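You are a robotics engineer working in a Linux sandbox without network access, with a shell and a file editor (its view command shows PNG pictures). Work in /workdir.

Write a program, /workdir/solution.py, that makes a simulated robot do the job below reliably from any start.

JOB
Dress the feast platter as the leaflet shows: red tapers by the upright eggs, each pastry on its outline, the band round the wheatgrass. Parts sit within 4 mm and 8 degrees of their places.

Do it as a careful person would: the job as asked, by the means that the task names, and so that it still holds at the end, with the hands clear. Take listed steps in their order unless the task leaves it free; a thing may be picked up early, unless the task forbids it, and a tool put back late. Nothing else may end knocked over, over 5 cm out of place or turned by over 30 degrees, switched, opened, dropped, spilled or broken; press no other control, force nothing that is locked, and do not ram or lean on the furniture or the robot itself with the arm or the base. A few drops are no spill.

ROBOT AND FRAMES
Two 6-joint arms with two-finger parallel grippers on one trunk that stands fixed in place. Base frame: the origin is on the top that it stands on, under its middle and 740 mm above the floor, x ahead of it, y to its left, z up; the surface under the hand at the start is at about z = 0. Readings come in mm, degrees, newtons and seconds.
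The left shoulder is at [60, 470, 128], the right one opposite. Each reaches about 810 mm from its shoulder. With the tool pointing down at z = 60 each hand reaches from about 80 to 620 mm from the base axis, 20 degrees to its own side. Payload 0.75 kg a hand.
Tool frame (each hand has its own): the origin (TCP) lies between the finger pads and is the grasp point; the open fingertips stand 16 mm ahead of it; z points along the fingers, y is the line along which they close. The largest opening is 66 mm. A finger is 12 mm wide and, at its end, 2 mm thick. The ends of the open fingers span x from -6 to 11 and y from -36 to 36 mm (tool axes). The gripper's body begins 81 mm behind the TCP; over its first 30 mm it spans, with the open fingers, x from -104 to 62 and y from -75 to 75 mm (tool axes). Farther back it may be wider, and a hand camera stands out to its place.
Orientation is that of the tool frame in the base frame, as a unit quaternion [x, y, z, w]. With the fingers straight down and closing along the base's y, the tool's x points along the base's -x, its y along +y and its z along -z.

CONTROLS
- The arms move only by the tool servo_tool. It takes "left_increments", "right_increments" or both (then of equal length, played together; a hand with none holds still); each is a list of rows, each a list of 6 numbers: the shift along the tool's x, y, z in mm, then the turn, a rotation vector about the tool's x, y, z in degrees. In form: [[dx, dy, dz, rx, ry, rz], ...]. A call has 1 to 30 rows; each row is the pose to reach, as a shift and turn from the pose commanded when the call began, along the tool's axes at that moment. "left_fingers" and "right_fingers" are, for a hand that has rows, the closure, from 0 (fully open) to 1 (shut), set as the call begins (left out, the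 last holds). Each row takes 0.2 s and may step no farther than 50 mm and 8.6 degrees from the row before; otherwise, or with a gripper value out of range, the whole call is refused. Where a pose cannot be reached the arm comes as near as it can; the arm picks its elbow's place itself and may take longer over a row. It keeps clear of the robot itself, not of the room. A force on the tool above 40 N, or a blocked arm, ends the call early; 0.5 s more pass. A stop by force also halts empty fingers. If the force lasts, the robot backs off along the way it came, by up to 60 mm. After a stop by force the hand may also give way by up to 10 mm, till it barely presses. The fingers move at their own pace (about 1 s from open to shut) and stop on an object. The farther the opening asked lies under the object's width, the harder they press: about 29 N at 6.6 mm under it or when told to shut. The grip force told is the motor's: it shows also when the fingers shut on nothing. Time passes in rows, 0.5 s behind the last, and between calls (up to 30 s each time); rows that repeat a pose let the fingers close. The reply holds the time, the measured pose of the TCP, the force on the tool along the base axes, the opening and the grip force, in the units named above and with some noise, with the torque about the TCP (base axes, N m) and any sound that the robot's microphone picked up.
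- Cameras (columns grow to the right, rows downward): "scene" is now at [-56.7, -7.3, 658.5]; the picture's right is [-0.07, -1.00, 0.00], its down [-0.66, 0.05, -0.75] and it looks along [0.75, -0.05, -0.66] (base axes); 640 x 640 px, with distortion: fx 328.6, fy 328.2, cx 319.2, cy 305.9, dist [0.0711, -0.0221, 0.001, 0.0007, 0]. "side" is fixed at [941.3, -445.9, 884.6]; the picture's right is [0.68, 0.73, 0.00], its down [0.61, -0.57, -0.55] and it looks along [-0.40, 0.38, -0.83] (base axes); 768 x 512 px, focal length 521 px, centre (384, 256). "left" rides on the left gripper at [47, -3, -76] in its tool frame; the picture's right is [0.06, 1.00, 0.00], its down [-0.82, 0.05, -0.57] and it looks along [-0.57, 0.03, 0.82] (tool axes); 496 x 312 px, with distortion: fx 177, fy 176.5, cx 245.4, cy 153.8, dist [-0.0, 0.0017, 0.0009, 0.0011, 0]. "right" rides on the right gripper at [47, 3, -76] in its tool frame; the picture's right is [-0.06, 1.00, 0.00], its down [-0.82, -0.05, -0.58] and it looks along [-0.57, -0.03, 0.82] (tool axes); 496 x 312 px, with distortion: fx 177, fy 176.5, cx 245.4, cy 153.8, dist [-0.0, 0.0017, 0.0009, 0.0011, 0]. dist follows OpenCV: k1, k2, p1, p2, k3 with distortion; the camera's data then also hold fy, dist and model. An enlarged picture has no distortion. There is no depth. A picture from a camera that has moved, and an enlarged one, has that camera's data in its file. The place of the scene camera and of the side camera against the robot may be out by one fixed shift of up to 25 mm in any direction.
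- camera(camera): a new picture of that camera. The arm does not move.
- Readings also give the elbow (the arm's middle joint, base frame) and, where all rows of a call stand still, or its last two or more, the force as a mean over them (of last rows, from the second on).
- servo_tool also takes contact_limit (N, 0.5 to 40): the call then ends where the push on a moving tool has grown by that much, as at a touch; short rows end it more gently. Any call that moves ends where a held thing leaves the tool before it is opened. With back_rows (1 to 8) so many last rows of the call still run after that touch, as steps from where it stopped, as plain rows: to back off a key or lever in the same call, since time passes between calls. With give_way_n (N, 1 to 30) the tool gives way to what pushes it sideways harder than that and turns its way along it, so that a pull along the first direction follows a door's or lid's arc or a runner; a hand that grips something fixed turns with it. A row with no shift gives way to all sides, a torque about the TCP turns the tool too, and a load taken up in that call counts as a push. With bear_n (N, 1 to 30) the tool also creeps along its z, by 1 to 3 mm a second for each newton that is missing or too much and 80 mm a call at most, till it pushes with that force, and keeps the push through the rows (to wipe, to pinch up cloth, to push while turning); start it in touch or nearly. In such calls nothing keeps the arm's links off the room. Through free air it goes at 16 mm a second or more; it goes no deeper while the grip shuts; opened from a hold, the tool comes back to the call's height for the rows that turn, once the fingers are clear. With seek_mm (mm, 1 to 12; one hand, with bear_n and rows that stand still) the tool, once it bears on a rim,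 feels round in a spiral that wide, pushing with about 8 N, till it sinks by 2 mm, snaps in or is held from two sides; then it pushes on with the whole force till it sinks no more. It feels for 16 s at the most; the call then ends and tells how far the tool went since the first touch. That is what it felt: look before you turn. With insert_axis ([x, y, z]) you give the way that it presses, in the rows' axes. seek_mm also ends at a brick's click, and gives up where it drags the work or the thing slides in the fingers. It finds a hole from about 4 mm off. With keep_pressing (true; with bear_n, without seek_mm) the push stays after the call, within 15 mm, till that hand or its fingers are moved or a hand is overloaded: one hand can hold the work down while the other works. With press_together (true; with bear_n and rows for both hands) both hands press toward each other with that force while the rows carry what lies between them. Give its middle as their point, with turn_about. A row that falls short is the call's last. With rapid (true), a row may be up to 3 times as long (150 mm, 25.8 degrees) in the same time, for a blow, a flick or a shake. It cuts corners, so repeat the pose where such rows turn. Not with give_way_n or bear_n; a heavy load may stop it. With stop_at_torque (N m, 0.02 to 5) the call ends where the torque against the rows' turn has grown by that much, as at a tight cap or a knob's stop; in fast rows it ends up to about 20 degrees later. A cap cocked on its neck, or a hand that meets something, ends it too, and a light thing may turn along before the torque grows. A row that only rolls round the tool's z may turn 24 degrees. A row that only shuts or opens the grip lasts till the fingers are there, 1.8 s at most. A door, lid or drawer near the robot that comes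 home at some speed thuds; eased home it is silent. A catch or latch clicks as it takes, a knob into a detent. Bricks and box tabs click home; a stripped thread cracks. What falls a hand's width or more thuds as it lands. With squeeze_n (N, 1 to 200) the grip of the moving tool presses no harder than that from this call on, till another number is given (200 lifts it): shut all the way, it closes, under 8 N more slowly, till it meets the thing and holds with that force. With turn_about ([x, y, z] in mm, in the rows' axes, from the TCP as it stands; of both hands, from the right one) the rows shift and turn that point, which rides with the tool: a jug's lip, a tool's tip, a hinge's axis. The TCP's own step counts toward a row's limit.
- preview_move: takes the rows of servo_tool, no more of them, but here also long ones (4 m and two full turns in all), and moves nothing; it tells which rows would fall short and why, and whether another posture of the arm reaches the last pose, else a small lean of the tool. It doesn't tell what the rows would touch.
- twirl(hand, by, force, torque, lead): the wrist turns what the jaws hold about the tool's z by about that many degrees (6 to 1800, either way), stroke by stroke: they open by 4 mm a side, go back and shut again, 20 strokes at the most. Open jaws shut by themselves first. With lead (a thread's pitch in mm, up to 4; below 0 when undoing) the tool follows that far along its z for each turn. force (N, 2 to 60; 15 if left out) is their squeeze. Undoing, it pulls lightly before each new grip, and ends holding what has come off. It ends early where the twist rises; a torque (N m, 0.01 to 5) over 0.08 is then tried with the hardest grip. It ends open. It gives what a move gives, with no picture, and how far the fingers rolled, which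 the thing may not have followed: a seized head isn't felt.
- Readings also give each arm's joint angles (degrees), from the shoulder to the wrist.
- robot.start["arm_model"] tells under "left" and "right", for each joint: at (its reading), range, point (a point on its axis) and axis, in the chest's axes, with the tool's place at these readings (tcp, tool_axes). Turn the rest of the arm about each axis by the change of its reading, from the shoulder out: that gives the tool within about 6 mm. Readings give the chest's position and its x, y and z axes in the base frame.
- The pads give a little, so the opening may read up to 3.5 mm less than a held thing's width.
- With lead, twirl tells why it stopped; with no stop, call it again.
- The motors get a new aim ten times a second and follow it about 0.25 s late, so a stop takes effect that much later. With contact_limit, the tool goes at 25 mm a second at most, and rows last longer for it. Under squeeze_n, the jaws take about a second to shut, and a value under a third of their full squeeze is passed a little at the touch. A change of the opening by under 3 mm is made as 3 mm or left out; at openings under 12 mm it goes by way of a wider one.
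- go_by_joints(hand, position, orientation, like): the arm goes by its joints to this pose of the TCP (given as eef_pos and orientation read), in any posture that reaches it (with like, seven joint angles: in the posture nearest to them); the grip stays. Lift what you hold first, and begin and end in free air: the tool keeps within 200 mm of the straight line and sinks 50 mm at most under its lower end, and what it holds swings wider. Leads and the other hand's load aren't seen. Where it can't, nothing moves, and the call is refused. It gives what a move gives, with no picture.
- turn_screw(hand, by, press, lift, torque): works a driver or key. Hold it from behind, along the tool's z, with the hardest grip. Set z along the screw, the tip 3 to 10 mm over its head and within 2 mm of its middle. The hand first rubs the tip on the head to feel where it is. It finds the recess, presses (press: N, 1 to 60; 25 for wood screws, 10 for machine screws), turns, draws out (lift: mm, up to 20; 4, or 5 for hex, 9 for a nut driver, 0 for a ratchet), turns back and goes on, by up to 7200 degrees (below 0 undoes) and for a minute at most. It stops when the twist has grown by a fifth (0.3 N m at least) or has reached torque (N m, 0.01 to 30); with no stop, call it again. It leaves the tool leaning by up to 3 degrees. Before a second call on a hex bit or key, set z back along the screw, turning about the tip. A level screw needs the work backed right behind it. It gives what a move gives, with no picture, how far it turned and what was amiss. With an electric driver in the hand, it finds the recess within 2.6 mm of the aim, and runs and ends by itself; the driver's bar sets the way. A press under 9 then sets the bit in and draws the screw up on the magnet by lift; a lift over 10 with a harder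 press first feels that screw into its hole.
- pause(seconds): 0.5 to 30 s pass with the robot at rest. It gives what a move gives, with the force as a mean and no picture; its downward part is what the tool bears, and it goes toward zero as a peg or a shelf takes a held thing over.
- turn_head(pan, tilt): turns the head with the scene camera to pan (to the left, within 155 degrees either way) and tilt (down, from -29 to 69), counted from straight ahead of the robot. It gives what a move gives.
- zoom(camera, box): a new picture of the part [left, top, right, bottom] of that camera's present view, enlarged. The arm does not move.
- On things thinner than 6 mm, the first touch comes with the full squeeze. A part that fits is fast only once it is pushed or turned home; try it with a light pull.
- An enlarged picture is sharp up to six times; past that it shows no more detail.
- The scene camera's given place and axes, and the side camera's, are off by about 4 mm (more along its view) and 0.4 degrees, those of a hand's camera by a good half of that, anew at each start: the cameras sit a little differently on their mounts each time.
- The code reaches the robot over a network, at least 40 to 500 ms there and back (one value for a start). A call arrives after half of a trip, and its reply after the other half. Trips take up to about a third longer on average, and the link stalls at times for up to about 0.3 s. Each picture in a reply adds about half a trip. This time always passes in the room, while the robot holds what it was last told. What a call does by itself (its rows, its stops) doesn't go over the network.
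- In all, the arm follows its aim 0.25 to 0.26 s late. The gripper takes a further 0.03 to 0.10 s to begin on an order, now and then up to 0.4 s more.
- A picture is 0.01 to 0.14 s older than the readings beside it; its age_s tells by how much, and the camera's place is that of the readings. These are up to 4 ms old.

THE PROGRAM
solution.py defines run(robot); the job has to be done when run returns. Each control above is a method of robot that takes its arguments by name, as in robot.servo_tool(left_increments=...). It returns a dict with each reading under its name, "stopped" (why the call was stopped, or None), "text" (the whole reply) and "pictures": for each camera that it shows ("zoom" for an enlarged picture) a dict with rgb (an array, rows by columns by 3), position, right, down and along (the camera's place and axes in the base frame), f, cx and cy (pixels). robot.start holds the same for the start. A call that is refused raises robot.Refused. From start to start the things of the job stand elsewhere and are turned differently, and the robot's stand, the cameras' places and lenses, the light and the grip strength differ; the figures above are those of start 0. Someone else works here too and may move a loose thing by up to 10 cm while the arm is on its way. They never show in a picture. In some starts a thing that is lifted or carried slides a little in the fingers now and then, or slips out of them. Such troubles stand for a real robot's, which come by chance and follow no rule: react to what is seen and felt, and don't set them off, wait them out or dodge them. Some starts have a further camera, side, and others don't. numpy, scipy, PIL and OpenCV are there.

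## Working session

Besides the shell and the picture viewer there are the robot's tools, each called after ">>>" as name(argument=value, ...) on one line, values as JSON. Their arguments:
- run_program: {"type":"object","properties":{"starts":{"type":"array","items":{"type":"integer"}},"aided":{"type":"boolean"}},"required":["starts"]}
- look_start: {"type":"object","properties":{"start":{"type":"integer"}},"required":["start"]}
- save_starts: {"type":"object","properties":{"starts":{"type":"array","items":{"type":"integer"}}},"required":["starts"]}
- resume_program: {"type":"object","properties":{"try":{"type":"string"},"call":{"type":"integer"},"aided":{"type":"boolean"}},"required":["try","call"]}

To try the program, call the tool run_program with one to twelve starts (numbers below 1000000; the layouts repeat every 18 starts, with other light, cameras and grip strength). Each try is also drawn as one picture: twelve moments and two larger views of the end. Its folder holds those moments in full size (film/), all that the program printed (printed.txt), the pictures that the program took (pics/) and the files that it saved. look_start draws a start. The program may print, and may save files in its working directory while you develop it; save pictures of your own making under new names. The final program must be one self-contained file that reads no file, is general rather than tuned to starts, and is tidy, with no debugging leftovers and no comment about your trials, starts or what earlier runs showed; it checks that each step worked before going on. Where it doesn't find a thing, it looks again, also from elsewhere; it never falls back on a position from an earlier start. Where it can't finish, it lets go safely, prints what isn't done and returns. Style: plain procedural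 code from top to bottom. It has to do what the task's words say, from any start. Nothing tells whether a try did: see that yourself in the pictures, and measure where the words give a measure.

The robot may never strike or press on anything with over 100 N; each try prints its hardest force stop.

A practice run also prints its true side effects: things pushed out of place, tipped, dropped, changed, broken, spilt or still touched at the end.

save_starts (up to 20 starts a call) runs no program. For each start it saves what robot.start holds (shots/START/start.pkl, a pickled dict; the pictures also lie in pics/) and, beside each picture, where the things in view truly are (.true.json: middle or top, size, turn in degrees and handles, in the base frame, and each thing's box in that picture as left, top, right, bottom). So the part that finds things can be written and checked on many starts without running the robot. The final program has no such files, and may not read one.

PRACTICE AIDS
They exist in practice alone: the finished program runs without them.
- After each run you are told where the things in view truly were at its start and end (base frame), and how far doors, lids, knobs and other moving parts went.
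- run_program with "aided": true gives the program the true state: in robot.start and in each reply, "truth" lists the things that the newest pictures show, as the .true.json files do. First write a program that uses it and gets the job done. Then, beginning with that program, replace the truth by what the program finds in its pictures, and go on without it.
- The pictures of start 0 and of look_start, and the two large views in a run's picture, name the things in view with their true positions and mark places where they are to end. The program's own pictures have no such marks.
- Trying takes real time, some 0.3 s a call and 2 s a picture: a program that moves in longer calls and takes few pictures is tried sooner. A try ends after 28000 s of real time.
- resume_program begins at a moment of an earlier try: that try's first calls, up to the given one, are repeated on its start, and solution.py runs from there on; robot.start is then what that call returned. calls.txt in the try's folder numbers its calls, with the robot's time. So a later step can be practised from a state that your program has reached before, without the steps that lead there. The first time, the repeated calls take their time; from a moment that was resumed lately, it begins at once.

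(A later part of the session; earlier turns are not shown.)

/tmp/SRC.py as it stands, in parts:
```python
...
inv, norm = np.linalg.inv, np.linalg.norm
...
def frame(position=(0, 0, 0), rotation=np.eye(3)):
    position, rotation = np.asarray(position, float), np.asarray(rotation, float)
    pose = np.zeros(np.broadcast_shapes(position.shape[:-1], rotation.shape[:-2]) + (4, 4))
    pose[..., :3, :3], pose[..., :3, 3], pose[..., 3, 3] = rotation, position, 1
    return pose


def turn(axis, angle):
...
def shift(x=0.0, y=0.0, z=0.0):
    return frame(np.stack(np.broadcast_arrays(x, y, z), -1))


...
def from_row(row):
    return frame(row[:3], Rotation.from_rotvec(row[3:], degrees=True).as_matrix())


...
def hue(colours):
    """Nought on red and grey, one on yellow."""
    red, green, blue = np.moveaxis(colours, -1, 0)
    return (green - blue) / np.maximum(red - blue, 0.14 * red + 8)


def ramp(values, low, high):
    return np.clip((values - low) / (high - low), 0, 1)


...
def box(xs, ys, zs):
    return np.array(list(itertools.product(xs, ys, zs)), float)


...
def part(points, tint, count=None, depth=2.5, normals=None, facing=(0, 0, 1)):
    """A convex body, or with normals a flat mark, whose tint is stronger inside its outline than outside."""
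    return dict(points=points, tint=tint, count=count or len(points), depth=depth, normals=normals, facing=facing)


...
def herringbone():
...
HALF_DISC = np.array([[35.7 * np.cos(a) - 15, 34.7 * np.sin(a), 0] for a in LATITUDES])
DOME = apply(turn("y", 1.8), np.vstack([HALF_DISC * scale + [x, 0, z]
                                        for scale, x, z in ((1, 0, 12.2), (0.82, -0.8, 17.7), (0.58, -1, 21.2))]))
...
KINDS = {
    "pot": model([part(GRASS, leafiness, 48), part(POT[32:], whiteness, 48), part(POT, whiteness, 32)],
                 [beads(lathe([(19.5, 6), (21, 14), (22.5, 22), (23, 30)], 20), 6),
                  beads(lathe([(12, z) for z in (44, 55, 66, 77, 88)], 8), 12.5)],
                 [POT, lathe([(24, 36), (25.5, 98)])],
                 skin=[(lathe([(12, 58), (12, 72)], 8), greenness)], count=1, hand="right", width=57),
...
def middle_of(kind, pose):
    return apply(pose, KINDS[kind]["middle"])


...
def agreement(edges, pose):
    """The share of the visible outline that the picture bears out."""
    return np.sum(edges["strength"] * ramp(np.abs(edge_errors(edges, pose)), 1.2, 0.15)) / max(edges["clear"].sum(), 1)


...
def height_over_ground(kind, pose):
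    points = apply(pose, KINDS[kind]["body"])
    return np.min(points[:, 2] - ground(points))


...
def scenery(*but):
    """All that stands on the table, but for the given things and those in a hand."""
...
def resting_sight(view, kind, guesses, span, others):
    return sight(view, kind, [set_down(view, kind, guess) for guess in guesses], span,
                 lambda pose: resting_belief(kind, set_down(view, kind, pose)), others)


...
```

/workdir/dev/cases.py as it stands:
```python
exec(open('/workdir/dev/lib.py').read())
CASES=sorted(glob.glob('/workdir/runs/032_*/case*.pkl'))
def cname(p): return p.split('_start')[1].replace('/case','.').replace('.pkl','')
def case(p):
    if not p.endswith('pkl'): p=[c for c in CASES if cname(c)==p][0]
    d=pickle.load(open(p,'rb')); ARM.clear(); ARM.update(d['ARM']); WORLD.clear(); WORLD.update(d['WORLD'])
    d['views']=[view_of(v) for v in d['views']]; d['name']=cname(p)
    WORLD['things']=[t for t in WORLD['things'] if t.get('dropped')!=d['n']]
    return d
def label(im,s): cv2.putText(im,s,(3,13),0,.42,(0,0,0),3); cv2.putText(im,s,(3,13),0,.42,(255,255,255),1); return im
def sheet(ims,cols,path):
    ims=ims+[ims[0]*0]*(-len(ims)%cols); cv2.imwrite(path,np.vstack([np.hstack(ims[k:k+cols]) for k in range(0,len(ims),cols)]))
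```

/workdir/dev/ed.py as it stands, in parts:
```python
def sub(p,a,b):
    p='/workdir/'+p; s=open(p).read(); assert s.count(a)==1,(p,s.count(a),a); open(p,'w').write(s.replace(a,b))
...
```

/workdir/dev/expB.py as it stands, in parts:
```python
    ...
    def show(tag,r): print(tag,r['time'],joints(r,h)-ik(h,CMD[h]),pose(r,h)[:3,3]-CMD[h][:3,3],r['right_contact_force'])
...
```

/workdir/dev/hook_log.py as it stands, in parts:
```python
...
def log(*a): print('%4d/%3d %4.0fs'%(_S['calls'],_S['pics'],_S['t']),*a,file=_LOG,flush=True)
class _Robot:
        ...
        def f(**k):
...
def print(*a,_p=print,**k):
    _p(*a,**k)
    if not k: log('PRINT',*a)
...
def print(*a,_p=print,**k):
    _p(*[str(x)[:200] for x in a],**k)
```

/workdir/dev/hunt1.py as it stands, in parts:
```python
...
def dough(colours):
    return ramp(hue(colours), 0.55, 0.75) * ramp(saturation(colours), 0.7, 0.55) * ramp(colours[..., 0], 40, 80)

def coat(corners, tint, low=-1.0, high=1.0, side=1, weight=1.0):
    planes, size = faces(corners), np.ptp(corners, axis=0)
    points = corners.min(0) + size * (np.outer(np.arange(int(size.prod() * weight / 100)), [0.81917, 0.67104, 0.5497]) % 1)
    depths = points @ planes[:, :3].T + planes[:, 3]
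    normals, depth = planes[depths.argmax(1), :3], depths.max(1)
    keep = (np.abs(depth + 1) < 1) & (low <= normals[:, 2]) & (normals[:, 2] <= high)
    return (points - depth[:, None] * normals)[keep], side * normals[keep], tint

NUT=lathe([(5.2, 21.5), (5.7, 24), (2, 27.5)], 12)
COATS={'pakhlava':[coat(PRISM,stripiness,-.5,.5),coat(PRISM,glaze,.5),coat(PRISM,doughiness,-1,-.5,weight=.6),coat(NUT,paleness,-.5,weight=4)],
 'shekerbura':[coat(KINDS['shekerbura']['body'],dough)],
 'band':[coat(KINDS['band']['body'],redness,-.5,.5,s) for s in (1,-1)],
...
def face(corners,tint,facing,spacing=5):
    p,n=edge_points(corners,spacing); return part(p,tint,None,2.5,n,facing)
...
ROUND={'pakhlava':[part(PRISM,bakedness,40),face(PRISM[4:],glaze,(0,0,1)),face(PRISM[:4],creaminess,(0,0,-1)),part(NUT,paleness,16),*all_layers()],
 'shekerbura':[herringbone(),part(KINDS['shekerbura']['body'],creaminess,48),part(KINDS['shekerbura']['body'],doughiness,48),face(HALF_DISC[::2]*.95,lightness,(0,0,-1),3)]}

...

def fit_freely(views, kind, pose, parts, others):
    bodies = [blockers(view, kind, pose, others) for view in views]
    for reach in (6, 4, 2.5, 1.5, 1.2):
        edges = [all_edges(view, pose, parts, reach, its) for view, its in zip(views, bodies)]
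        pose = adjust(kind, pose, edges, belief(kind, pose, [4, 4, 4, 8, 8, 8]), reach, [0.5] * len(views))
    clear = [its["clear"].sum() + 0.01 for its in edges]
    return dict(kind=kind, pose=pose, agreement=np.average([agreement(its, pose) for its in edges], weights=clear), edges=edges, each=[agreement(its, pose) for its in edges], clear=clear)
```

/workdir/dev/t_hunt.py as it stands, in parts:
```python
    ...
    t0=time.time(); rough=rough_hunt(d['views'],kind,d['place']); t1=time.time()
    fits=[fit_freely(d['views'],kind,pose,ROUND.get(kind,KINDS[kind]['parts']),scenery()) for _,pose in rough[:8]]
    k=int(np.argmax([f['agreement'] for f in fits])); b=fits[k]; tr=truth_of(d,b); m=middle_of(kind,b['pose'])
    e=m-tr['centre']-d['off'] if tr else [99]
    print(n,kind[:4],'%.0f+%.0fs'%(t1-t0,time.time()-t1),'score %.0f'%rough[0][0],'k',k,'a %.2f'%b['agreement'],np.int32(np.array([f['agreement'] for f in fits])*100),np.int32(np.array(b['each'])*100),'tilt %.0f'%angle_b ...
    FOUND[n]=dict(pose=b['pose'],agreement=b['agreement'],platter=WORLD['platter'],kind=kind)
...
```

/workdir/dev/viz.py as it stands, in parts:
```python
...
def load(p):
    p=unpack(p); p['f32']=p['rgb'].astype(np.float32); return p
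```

View /tmp/a.png

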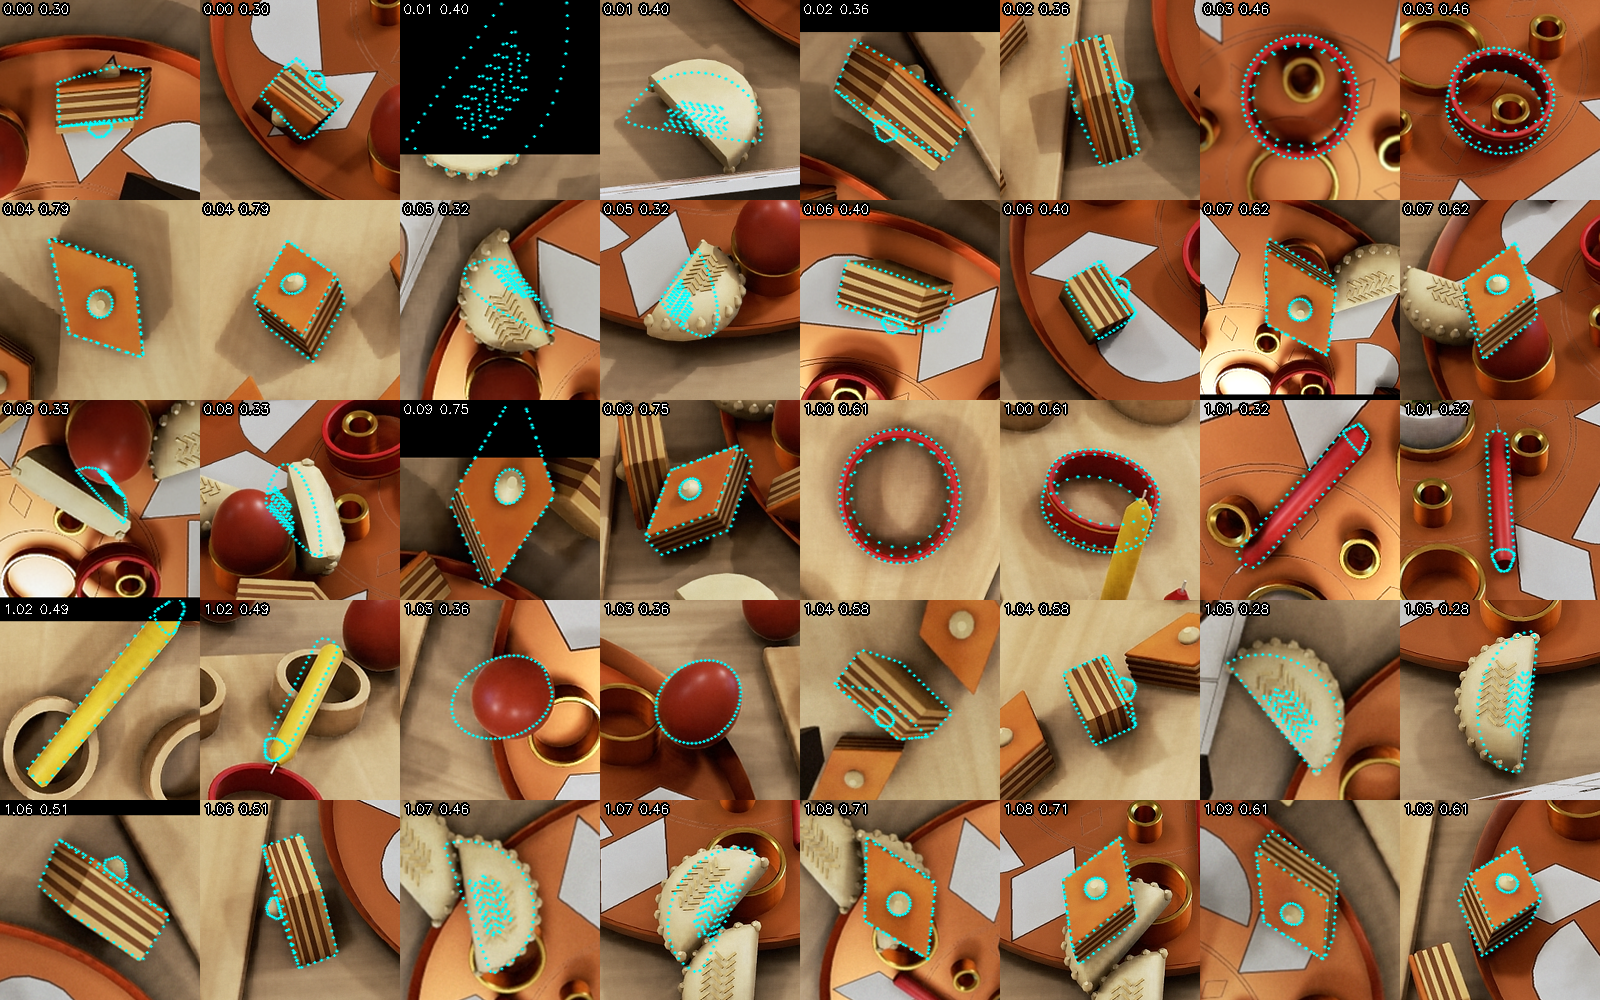

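```bash
cd /workdir && cat > /tmp/a.py <<'EOF'
exec(open('/workdir/dev/cases.py').read()); exec(open('/workdir/dev/hunt1.py').read())
F=pickle.load(open('/tmp/found.pkl','rb'))
ims=[]
for n,vs in (('0.08',(0,3)),('0.01',(1,3)),('7.11',(1,3)),('4.05',(2,3))):
    d=case(n)
    for j in vs: ims.append(show(d['views'][j],[],middle_of('shekerbura',F[n]['pose']),50,390))
d=case('14.05'); v=d['views'][0]
s=resting_sight(v,'shekerbura',[shift(*d['place'][:2],5)@a for a in turn('z',np.arange(0,360,6))],40,scenery()); print(s['agreement'])
b=fit_freely(d['views'],'shekerbura',s['pose'],ROUND['shekerbura'][:1],scenery()); print(b['each'],b['pose'])
KINDS['shekerbura']['parts']=ROUND['shekerbura'][:2]
for v in d['views']: ims.append(show(v,[s],middle_of('shekerbura',s['pose']),50,390))
sheet(ims,4,'/tmp/a.png')
EOF
python3 /tmp/a.py
```

```text
0.6342632815655157
[np.float64(0.6351229205414768), np.float64(0.8320399280495852), np.float64(0.4357231342512199), np.float64(0.6894798428770419)] [[ -0.8  -0.6   0.  474.8]
 [  0.6  -0.8  -0.   83.8]
 [  0.   -0.    1.    4.6]
 [  0.    0.    0.    1. ]]
```

View /tmp/a.png

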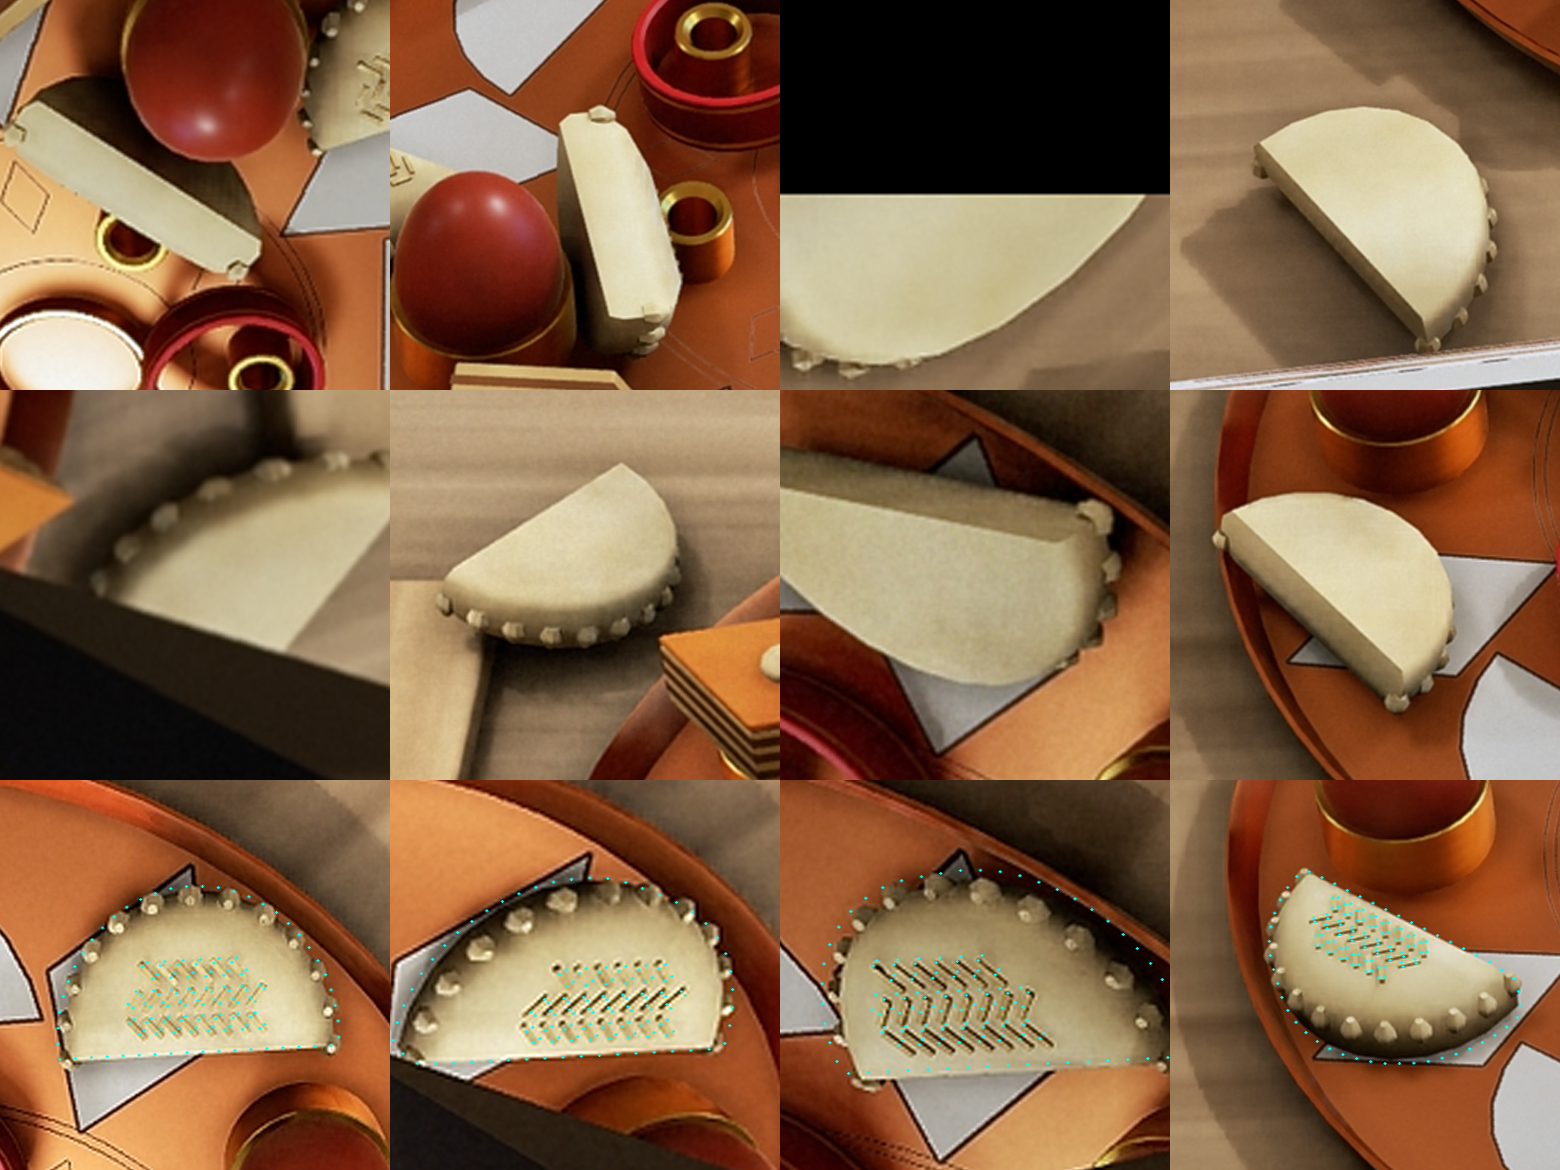

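```bash
cd /workdir && cat dev/ed.py | head -20; python3 - <<'EOF'
exec(open('/workdir/dev/ed.py').read())
F='dev/hunt1.py'
sub(F,"ramp(hue(colours), 0.55, 0.75) *","ramp(hue(colours), 0.42, 0.78) *")
sub(F,"def coat(",'''def pinches(image):
    grooves = cv2.morphologyEx(np.log(image[..., 2] + 25), cv2.MORPH_BLACKHAT, np.ones((5, 5), np.uint8))
    return dough(image) * ramp(cv2.blur(np.minimum(grooves, 0.15), (7, 7)), 0.03, 0.07)

def smooth_dough(image):
    return dough(image) - pinches(image)

def sameness(colours):
    shades = np.log(np.maximum(colours, 0) + 25)
    return -2 * norm(shades - shades[:, :1], axis=-1)

def coat(''')
sub(F,"[coat(KINDS['shekerbura']['body'],dough)]","[coat(MOON,dough,-.9),coat(MOON,smooth_dough,-1,-.9),coat(box((-8,9),(-15,15),(10,21.4)),pinches,.5,weight=1.5)]")
sub(F,"NUT=lathe","MOON=np.vstack([(HALF_DISC+[15,0,0])*.92-[15,0,0],HALF_DISC*.98+[0,0,4],DOME])\nNUT=lathe")
sub(F,"""'shekerbura':[herringbone(),part(KINDS['shekerbura']['body'],creaminess,48),part(KINDS['shekerbura']['body'],doughiness,48),face(HALF_DISC[::2]*.95,lightness,(0,0,-1),3)]}""",
"""'shekerbura':[herringbone(),part(MOON,dough,48),part(MOON,sameness,48),part(MOON[MOON[:,0]<-14],sameness,32,facing=(-1,0,0))]}""")
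sub(F,"def fit_freely",'''def refine(views, kind, rough):
    parts, others, centre = ROUND.get(kind, KINDS[kind]["parts"]), scenery(), frame(KINDS[kind]["middle"])
    fits = [fit_freely(views, kind, pose @ centre @ turn("x", flip) @ inv(centre), parts, others) for pose in rough[:8] for flip in (0, 180)]
    rng = np.random.default_rng(0); hist=[]
    for k in range(40):
        fits.sort(key=lambda fit: -fit["merit"]); hist.append(fits[0]["agreement"])
        jolt = from_row(rng.normal(0, [2, 2, 2, 7, 7, 7])) @ turn("x", 180 * (k % 5 == 0))
        fits.append(fit_freely(views, kind, fits[k % 3]["pose"] @ centre @ jolt @ inv(centre), parts, others))
    return max(fits, key=lambda fit: fit["merit"]), hist

def fit_freely''')
sub(F,"""    return dict(kind=kind, pose=pose, agreement=np.average([agreement(its, pose) for its in edges], weights=clear),""","""    share = np.average([agreement(its, pose) for its in edges], weights=clear)
    return dict(kind=kind, pose=pose, agreement=share, merit=(share - 0.2 + 0.03 * min(0, height_over_ground(kind, pose) + 1.5)) * sum(clear),""")
F='dev/t_hunt.py'
sub(F,"""    fits=[fit_freely(d['views'],kind,pose,ROUND.get(kind,KINDS[kind]['parts']),scenery()) for _,pose in rough[:8]]
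    k=int(np.argmax([f['agreement'] for f in fits])); b=fits[k];""","""    b,hist=refine(d['views'],kind,[p for _,p in rough]); k=int(b['merit']);""")
sub(F,"np.array([f['agreement'] for f in fits])","np.array(hist[::8])")
EOF
rm -f /tmp/found.pkl; export OMP_NUM_THREADS=1 OPENBLAS_NUM_THREADS=1; python3 dev/t_hunt.py a 0 1 > /tmp/a.txt 2>&1 & python3 dev/t_hunt.py b 4 7 > /tmp/b.txt 2>&1; wait; cat /tmp/a.txt /tmp/b.txt
```

```text
def sub(p,a,b):
    p='/workdir/'+p; s=open(p).read(); assert s.count(a)==1,(p,s.count(a),a); open(p,'w').write(s.replace(a,b))
def between(p,a,b,new):
    p='/workdir/'+p; s=open(p).read(); i=s.index(a); j=s.index(b,i) if b else len(s); open(p,'w').write(s[:i]+new+s[j:])
{'pakhlava': [51, 24, 17, 10], 'shekerbura': [81, 29, 15], 'band': [51, 51], 'egg': [116], 'red taper': [54], 'yellow taper': [54], 'pot': [147, 171]}
0.00 pakh 3+19s score 36 k 103 a 0.45 [22 22 23 30 45] [43 29 66 42] tilt 91 h -0.5 
0.01 shek 5+15s score 24 k 27 a 0.33 [29 29 29 29 33] [30 41 17 82] tilt 49 h 8.1 
0.02 pakh 3+19s score 48 k 148 a 0.53 [37 44 53 53 53] [64 40 46 65] tilt 90 h -0.6 (array([ 0.7, -3.6, -0.4]), 90)
0.03 band 2+14s score 40 k 105 a 0.47 [46 46 46 46 46] [54 36 41 50] tilt 170 h 0.5 (array([-0.2, -0.1,  0.9]), 9)
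0.04 pakh 3+18s score 48 k 269 a 0.79 [79 79 79 79 79] [94 69 65 90] tilt 1 h 0.1 
0.05 shek 6+16s score 35 k 219 a 0.70 [68 69 69 69 69] [75 71 35 80] tilt 15 h -0.4 
0.06 pakh 3+20s score 46 k 118 a 0.45 [39 39 39 40 45] [53 30 46 45] tilt 89 h -1.1 (array([-1.7,  1.2, -0.3]), 90)
0.07 pakh 3+22s score 27 k 79 a 0.62 [62 62 62 62 62] [56 59 63 66] tilt 1 h 52.9 (array([-0.5, -0.2, -3.3]), 0)
0.08 shek 6+15s score 6 k 37 a 0.95 [73 94 94 92 92] [ 0  0  0 95] tilt 85 h -2.4 
0.09 pakh 3+20s score 48 k 200 a 0.75 [74 74 74 74 74] [68 77 72 78] tilt 17 h 0.1 (array([ 0.2, -1.4, -3.7]), 17)
1.00 band 2+13s score 37 k 177 a 0.61 [61 61 61 61 61] [67 55 52 70] tilt 179 h -0.3 (array([-0.2,  0.1, -0.2]), 0)
1.01 red  1+11s score 31 k 35 a 0.33 [31 32 32 32 32] [43 15 43 26] tilt 89 h -0.5 (array([ 0. ,  1. , -0.1]), 90)
1.02 yell 1+11s score 23 k 75 a 0.50 [49 49 49 49 49] [72 75 61  1] tilt 96 h 16.1 (array([4.2, 1.9, 0.8]), 96)
1.03 egg 2+10s score 45 k 32 a 0.39 [38 38 38 38 38] [19 11 59 58] tilt 91 h 5.3 (array([ 7.9, -1.1, -8.5]), 18)
1.04 pakh 3+19s score 35 k 169 a 0.58 [58 58 58 58 58] [58 48 56 68] tilt 90 h -1.0 (array([-1.4,  2.9, -0.8]), 90)
1.05 shek 5+15s score 48 k 140 a 0.53 [53 52 52 52 52] [48 36 59 34] tilt 19 h -1.3 
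1.06 pakh 3+18s score 51 k 138 a 0.52 [51 51 51 51 51] [52 42 43 69] tilt 90 h -0.7 (array([ 1.2, -3. , -0.5]), 90)
1.07 shek 6+16s score 35 k 89 a 0.52 [56 36 40 40 40] [26 54 52 74] tilt 16 h 10.1 
1.08 pakh 3+20s score 38 k 138 a 0.71 [70 70 70 70 70] [65 61 80 72] tilt 12 h 37.1 (array([ 0.9, -0.3, -3.4]), 12)
1.09 pakh 3+19s score 45 k 196 a 0.61 [61 61 61 61 61] [52 53 63 73] tilt 24 h -0.1 (array([-0.2,  1.1, -3. ]), 24)
{'pakhlava': [51, 24, 17, 10], 'shekerbura': [81, 29, 15], 'band': [51, 51], 'egg': [116], 'red taper': [54], 'yellow taper': [54], 'pot': [147, 171]}
4.00 pakh 3+19s score 36 k 158 a 0.54 [53 53 53 53 53] [55 46 50 60] tilt 160 h 0.6 
4.01 shek 6+17s score 23 k 35 a 0.36 [31 31 31 33 35] [32 53 30 35] tilt 140 h 6.9 
4.02 pakh 3+19s score 50 k 219 a 0.68 [68 68 68 68 68] [65 67 63 76] tilt 1 h 11.9 (array([ 0.8,  0.3, -3.6]), 0)
4.03 band 2+13s score 39 k 88 a 0.41 [40 40 40 40 41] [54 24 39 42] tilt 179 h 0.6 (array([0.5, 1. , 0.4]), 0)
4.04 pakh 3+17s score 52 k 264 a 0.81 [80 80 80 80 80] [92 82 67 86] tilt 1 h 0.0 
4.05 shek 6+16s score 54 k 162 a 0.60 [39 57 60 60 60] [56 63 51 70] tilt 166 h -1.1 
4.06 pakh 3+20s score 41 k 120 a 0.63 [63 63 63 63 63] [55 51 65 71] tilt 1 h 54.6 (array([ 0.2, -0. , -3.9]), 1)
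4.07 pakh 3+19s score 36 k 102 a 0.56 [55 55 55 55 55] [72 49 45 53] tilt 91 h -1.0 (array([ 3.8, -0.8,  0.1]), 90)
7.00 band 2+12s score 1 k 3 a 0.33 [29 34 34 33 33] [ 0  0  0 33] tilt 132 h 86.0 
7.01 red  1+11s score 12 k 54 a 0.76 [75 76 76 76 76] [75 95 97 73] tilt 2 h 1.0 (array([ 0.7, -0.7, -0.1]), 0)
7.02 yell 1+11s score 16 k 121 a 0.64 [64 64 64 64 64] [58 61 73 64] tilt 25 h -0.8 (array([ 1. , -0.9, -1.8]), 26)
7.03 egg 2+10s score 49 k 136 a 0.73 [72 73 73 73 73] [72 63 67 88] tilt 1 h 11.9 (array([ 0.9, -0.1, -0.2]), 0)
7.04 pot 4+13s score 126 k 55 a 0.41 [40 40 40 40 40] [34 43 43 56] tilt 73 h 9.1 (array([ 0.3, -0.3, -0.3]), 74)
7.05 pakh 3+18s score 30 k 160 a 0.73 [73 73 73 73 73] [77 74 61 81] tilt 28 h 0.3 (array([ 1.2, -0.3, -3.1]), 29)
7.06 shek 6+15s score 47 k 268 a 0.56 [55 55 55 55 55] [37 65 57 65] tilt 2 h -0.7 
7.07 pakh 3+20s score 27 k 124 a 0.55 [55 55 55 55 55] [38 53 56 69] tilt 0 h -0.2 (array([ 0.8, -0.5, -3.8]), 0)
7.08 shek 6+16s score 25 k 128 a 0.48 [47 48 48 48 48] [45 49 51 46] tilt 136 h -1.1 
7.09 pakh 3+19s score 39 k 43 a 0.53 [52 52 52 52 52] [17 74 81 62] tilt 6 h 18.4 
7.10 pakh 3+18s score 44 k 204 a 0.63 [62 62 62 62 62] [58 55 64 72] tilt 16 h -0.3 (array([ 0.1,  0.7, -3.2]), 16)
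7.11 shek 6+15s score 22 k 109 a 0.48 [48 47 47 47 47] [45 45 44 52] tilt 164 h -1.9 
```

```bash
cd /workdir && export OMP_NUM_THREADS=1 OPENBLAS_NUM_THREADS=1; cp /tmp/a.png /tmp/a1.png; cp /tmp/b.png /tmp/b1.png; timeout 575 python3 dev/t_hunt.py c 3 5 9 > /tmp/c.txt 2>&1 & timeout 575 python3 dev/t_hunt.py d 8 14 > /tmp/d.txt 2>&1; wait; cat /tmp/c.txt /tmp/d.txt
```

```text
{'pakhlava': [51, 24, 17, 10], 'shekerbura': [81, 29, 15], 'band': [51, 51], 'egg': [116], 'red taper': [54], 'yellow taper': [54], 'pot': [147, 171]}
3.00 band 2+13s score 36 k 90 a 0.57 [56 57 56 56 56] [61 61 55 50] tilt 31 h 0.1 (array([ 1.2,  0.1, -0.9]), 32)
3.01 red  1+11s score 12 k 80 a 0.68 [68 68 68 68 68] [75 73 51 64] tilt 90 h 7.4 (array([-0.1,  0.3, -0.4]), 90)
3.02 yell 1+11s score 5 k 52 a 0.62 [61 61 61 62 62] [60 35 91 66] tilt 104 h -1.0 (array([-0. , -0.1, -0.5]), 103)
3.03 egg 2+10s score 58 k 148 a 0.85 [84 84 84 84 84] [85 78 82 90] tilt 102 h -1.2 (array([-0.,  1.,  0.]), 101)
3.04 pot 4+14s score 76 k 69 a 0.42 [40 40 40 41 41] [46 46 14 52] tilt 1 h 18.4 (array([ 0.6,  0.2, -1.2]), 0)
3.05 pakh 3+19s score 46 k 129 a 0.59 [59 59 59 59 59] [78 34 65 61] tilt 55 h 0.2 (array([ 0.5, 36.4,  6.1]), 0)
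3.06 shek 6+15s score 48 k 327 a 0.58 [57 57 57 57 57] [59 69 29 73] tilt 31 h 0.2 
3.07 shek 6+16s score 30 k 307 a 0.57 [45 49 57 57 57] [68 44 57 59] tilt 27 h -1.9 
3.08 shek 7+16s score 26 k 184 a 0.58 [51 56 56 57 57] [71 40 52 58] tilt 51 h -2.3 
5.00 band 2+8s score 32 k 92 a 0.53 [52 53 53 53 53] [66 43 46] tilt 21 h 0.7 (array([-0.2,  0. , -0.3]), 22)
5.01 red  1+11s score 25 k 29 a 0.55 [53 55 55 55 55] [61 46  0  0] tilt 129 h 1.5 (array([ 3.6,  1.1, -2.8]), 51)
5.02 yell 1+11s score 10 k 98 a 0.58 [56 57 57 57 57] [60 66 45 56] tilt 30 h -1.1 (array([-1.2, -0.6, -1.1]), 30)
5.03 egg 2+10s score 40 k 113 a 0.74 [73 73 73 73 73] [68 54 80 83] tilt 101 h -1.1 (array([-0.7,  0.2,  0.1]), 101)
5.04 pakh 3+19s score 43 k 143 a 0.50 [49 49 49 49 49] [53 50 35 57] tilt 90 h -0.6 (array([ 3.4, -1.3, -0.4]), 90)
5.05 shek 6+16s score 53 k 352 a 0.61 [60 60 60 60 60] [55 57 55 74] tilt 13 h -1.0 
5.06 shek 6+16s score 27 k 112 a 0.49 [45 48 48 48 48] [41 67 24 60] tilt 162 h -1.1 
5.07 pakh 3+20s score 39 k 163 a 0.58 [58 58 58 58 58] [41 62 67 61] tilt 1 h -0.3 (array([ 0.2, -0.6, -3.8]), 0)
5.08 pakh 3+19s score 46 k 155 a 0.65 [64 64 64 64 64] [63 49 66 76] tilt 17 h -0.3 (array([-1.1,  1. , -3.9]), 17)
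9.00 band 2+13s score 37 k 136 a 0.51 [50 50 50 50 50] [59 54 39 49] tilt 1 h 0.7 (array([ 1.4, -0.4,  0.8]), 0)
9.01 red  1+11s score 33 k 89 a 0.52 [51 51 51 51 51] [49 54 55 46] tilt 90 h -1.7 (array([ 2.3,  0.5, -1.8]), 90)
9.02 yell 1+11s score 9 k 52 a 0.52 [51 51 51 52 52] [52 73 25 50] tilt 91 h 1.1 (array([0.4, 1.1, 0.1]), 90)
9.03 egg 2+6s score 40 k 79 a 0.74 [72 73 73 73 73] [83 54 75] tilt 104 h -1.4 (array([ 0.4, -0.1, -0.1]), 101)
9.04 pakh 3+19s score 42 k 136 a 0.52 [51 51 51 51 51] [46 54 38 63] tilt 90 h -0.7 (array([ 0.4,  2.2, -0.5]), 90)
9.05 shek 6+14s score 37 k 254 a 0.51 [48 50 50 50 50] [54 58 20 63] tilt 16 h 0.1 
9.06 pakh 3+19s score 47 k 118 a 0.51 [50 50 50 50 50] [52 42 50 56] tilt 51 h -0.0 (array([ 0.3, -3.5, -2.1]), 52)
9.07 pakh 3+18s score 45 k 158 a 0.63 [63 63 63 63 63] [51 66 60 72] tilt 2 h 11.5 
9.08 shek 6+15s score 24 k 50 a 0.35 [19 33 33 35 35] [31 26 29 46] tilt 175 h -1.7 
{'pakhlava': [51, 24, 17, 10], 'shekerbura': [81, 29, 15], 'band': [51, 51], 'egg': [116], 'red taper': [54], 'yellow taper': [54], 'pot': [147, 171]}
14.00 pakh 4+18s score 41 k 77 a 0.54 [54 54 54 54 54] [64 43 45  0] tilt 90 h -0.4 (array([-0.3, -4.3, -0. ]), 90)
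14.01 shek 6+15s score 38 k 167 a 0.53 [51 51 51 53 53] [66 40 46 52] tilt 23 h -1.6 
14.02 pakh 3+20s score 46 k 208 a 0.67 [65 65 65 65 66] [72 57 73 62] tilt 18 h -0.0 (array([-0.8,  0.4, -3.6]), 18)
14.03 band 2+14s score 38 k 56 a 0.34 [33 33 33 33 33] [54 33 33 12] tilt 179 h 1.2 (array([-0.4, -4.9,  1.2]), 0)
14.04 pakh 3+17s score 41 k 295 a 0.85 [84 84 84 84 84] [96 87 73 86] tilt 0 h -0.5 
14.05 shek 6+16s score 53 k 231 a 0.48 [48 50 50 47 47] [53 59 30 49] tilt 3 h -1.7 
14.06 pakh 3+20s score 31 k 104 a 0.61 [61 61 61 61 61] [57 53 61 75] tilt 7 h 23.7 (array([-0.6, -0.6, -3.1]), 7)
14.07 pakh 3+21s score 29 k 73 a 0.54 [54 54 54 54 54] [54 49 41 64] tilt 1 h 53.2 (array([ 0.5, -0.5, -2.9]), 0)
14.08 shek 5+16s score 40 k 114 a 0.47 [46 46 46 46 46] [60 17 55 48] tilt 147 h -0.2 
14.09 pakh 3+21s score 28 k 70 a 0.46 [33 46 46 46 46] [57 35 29 48] tilt 90 h -0.3 (array([ 2.2,  2.1, -0. ]), 90)
8.00 pakh 3+19s score 22 k 58 a 0.40 [39 39 39 39 39] [37 33 52 40] tilt 90 h -0.4 
8.01 shek 6+16s score 49 k 105 a 0.54 [53 53 53 53 53] [60 67 41  0] tilt 178 h -1.0 
8.02 pakh 3+20s score 36 k 88 a 0.41 [30 30 37 41 41] [42 21 52 47] tilt 90 h -0.7 (array([-0.3, -2.9, -0.5]), 90)
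8.03 band 2+13s score 41 k 148 a 0.58 [57 57 57 57 57] [60 48 57 63] tilt 161 h 0.7 (array([ 0.1,  0.2, -0. ]), 19)
8.04 pakh 3+19s score 33 k 105 a 0.60 [59 59 59 59 59] [59 56 61 62] tilt 66 h -0.7 (array([ 2.6, -1.8, -1.3]), 68)
8.05 shek 6+17s score 15 k 42 a 0.32 [30 33 30 34 34] [25 47 15 37] tilt 43 h 7.0 
8.06 pakh 3+21s score 38 k 118 a 0.73 [72 72 72 72 72] [77 71 68 71] tilt 8 h 34.2 
8.07 pakh 3+21s score 25 k 60 a 0.42 [34 42 42 42 42] [38 39 44 46] tilt 89 h -0.7 (array([-1.1, -2.8, -0.1]), 90)
8.08 shek 5+15s score 43 k 299 a 0.55 [54 54 54 54 54] [41 53 53 70] tilt 8 h -0.6 
8.09 pakh 3+19s score 38 k 119 a 0.51 [40 40 50 50 50] [56 41 46 65] tilt 90 h -0.5 (array([ 2.7, -0.9, -0.3]), 90)
```

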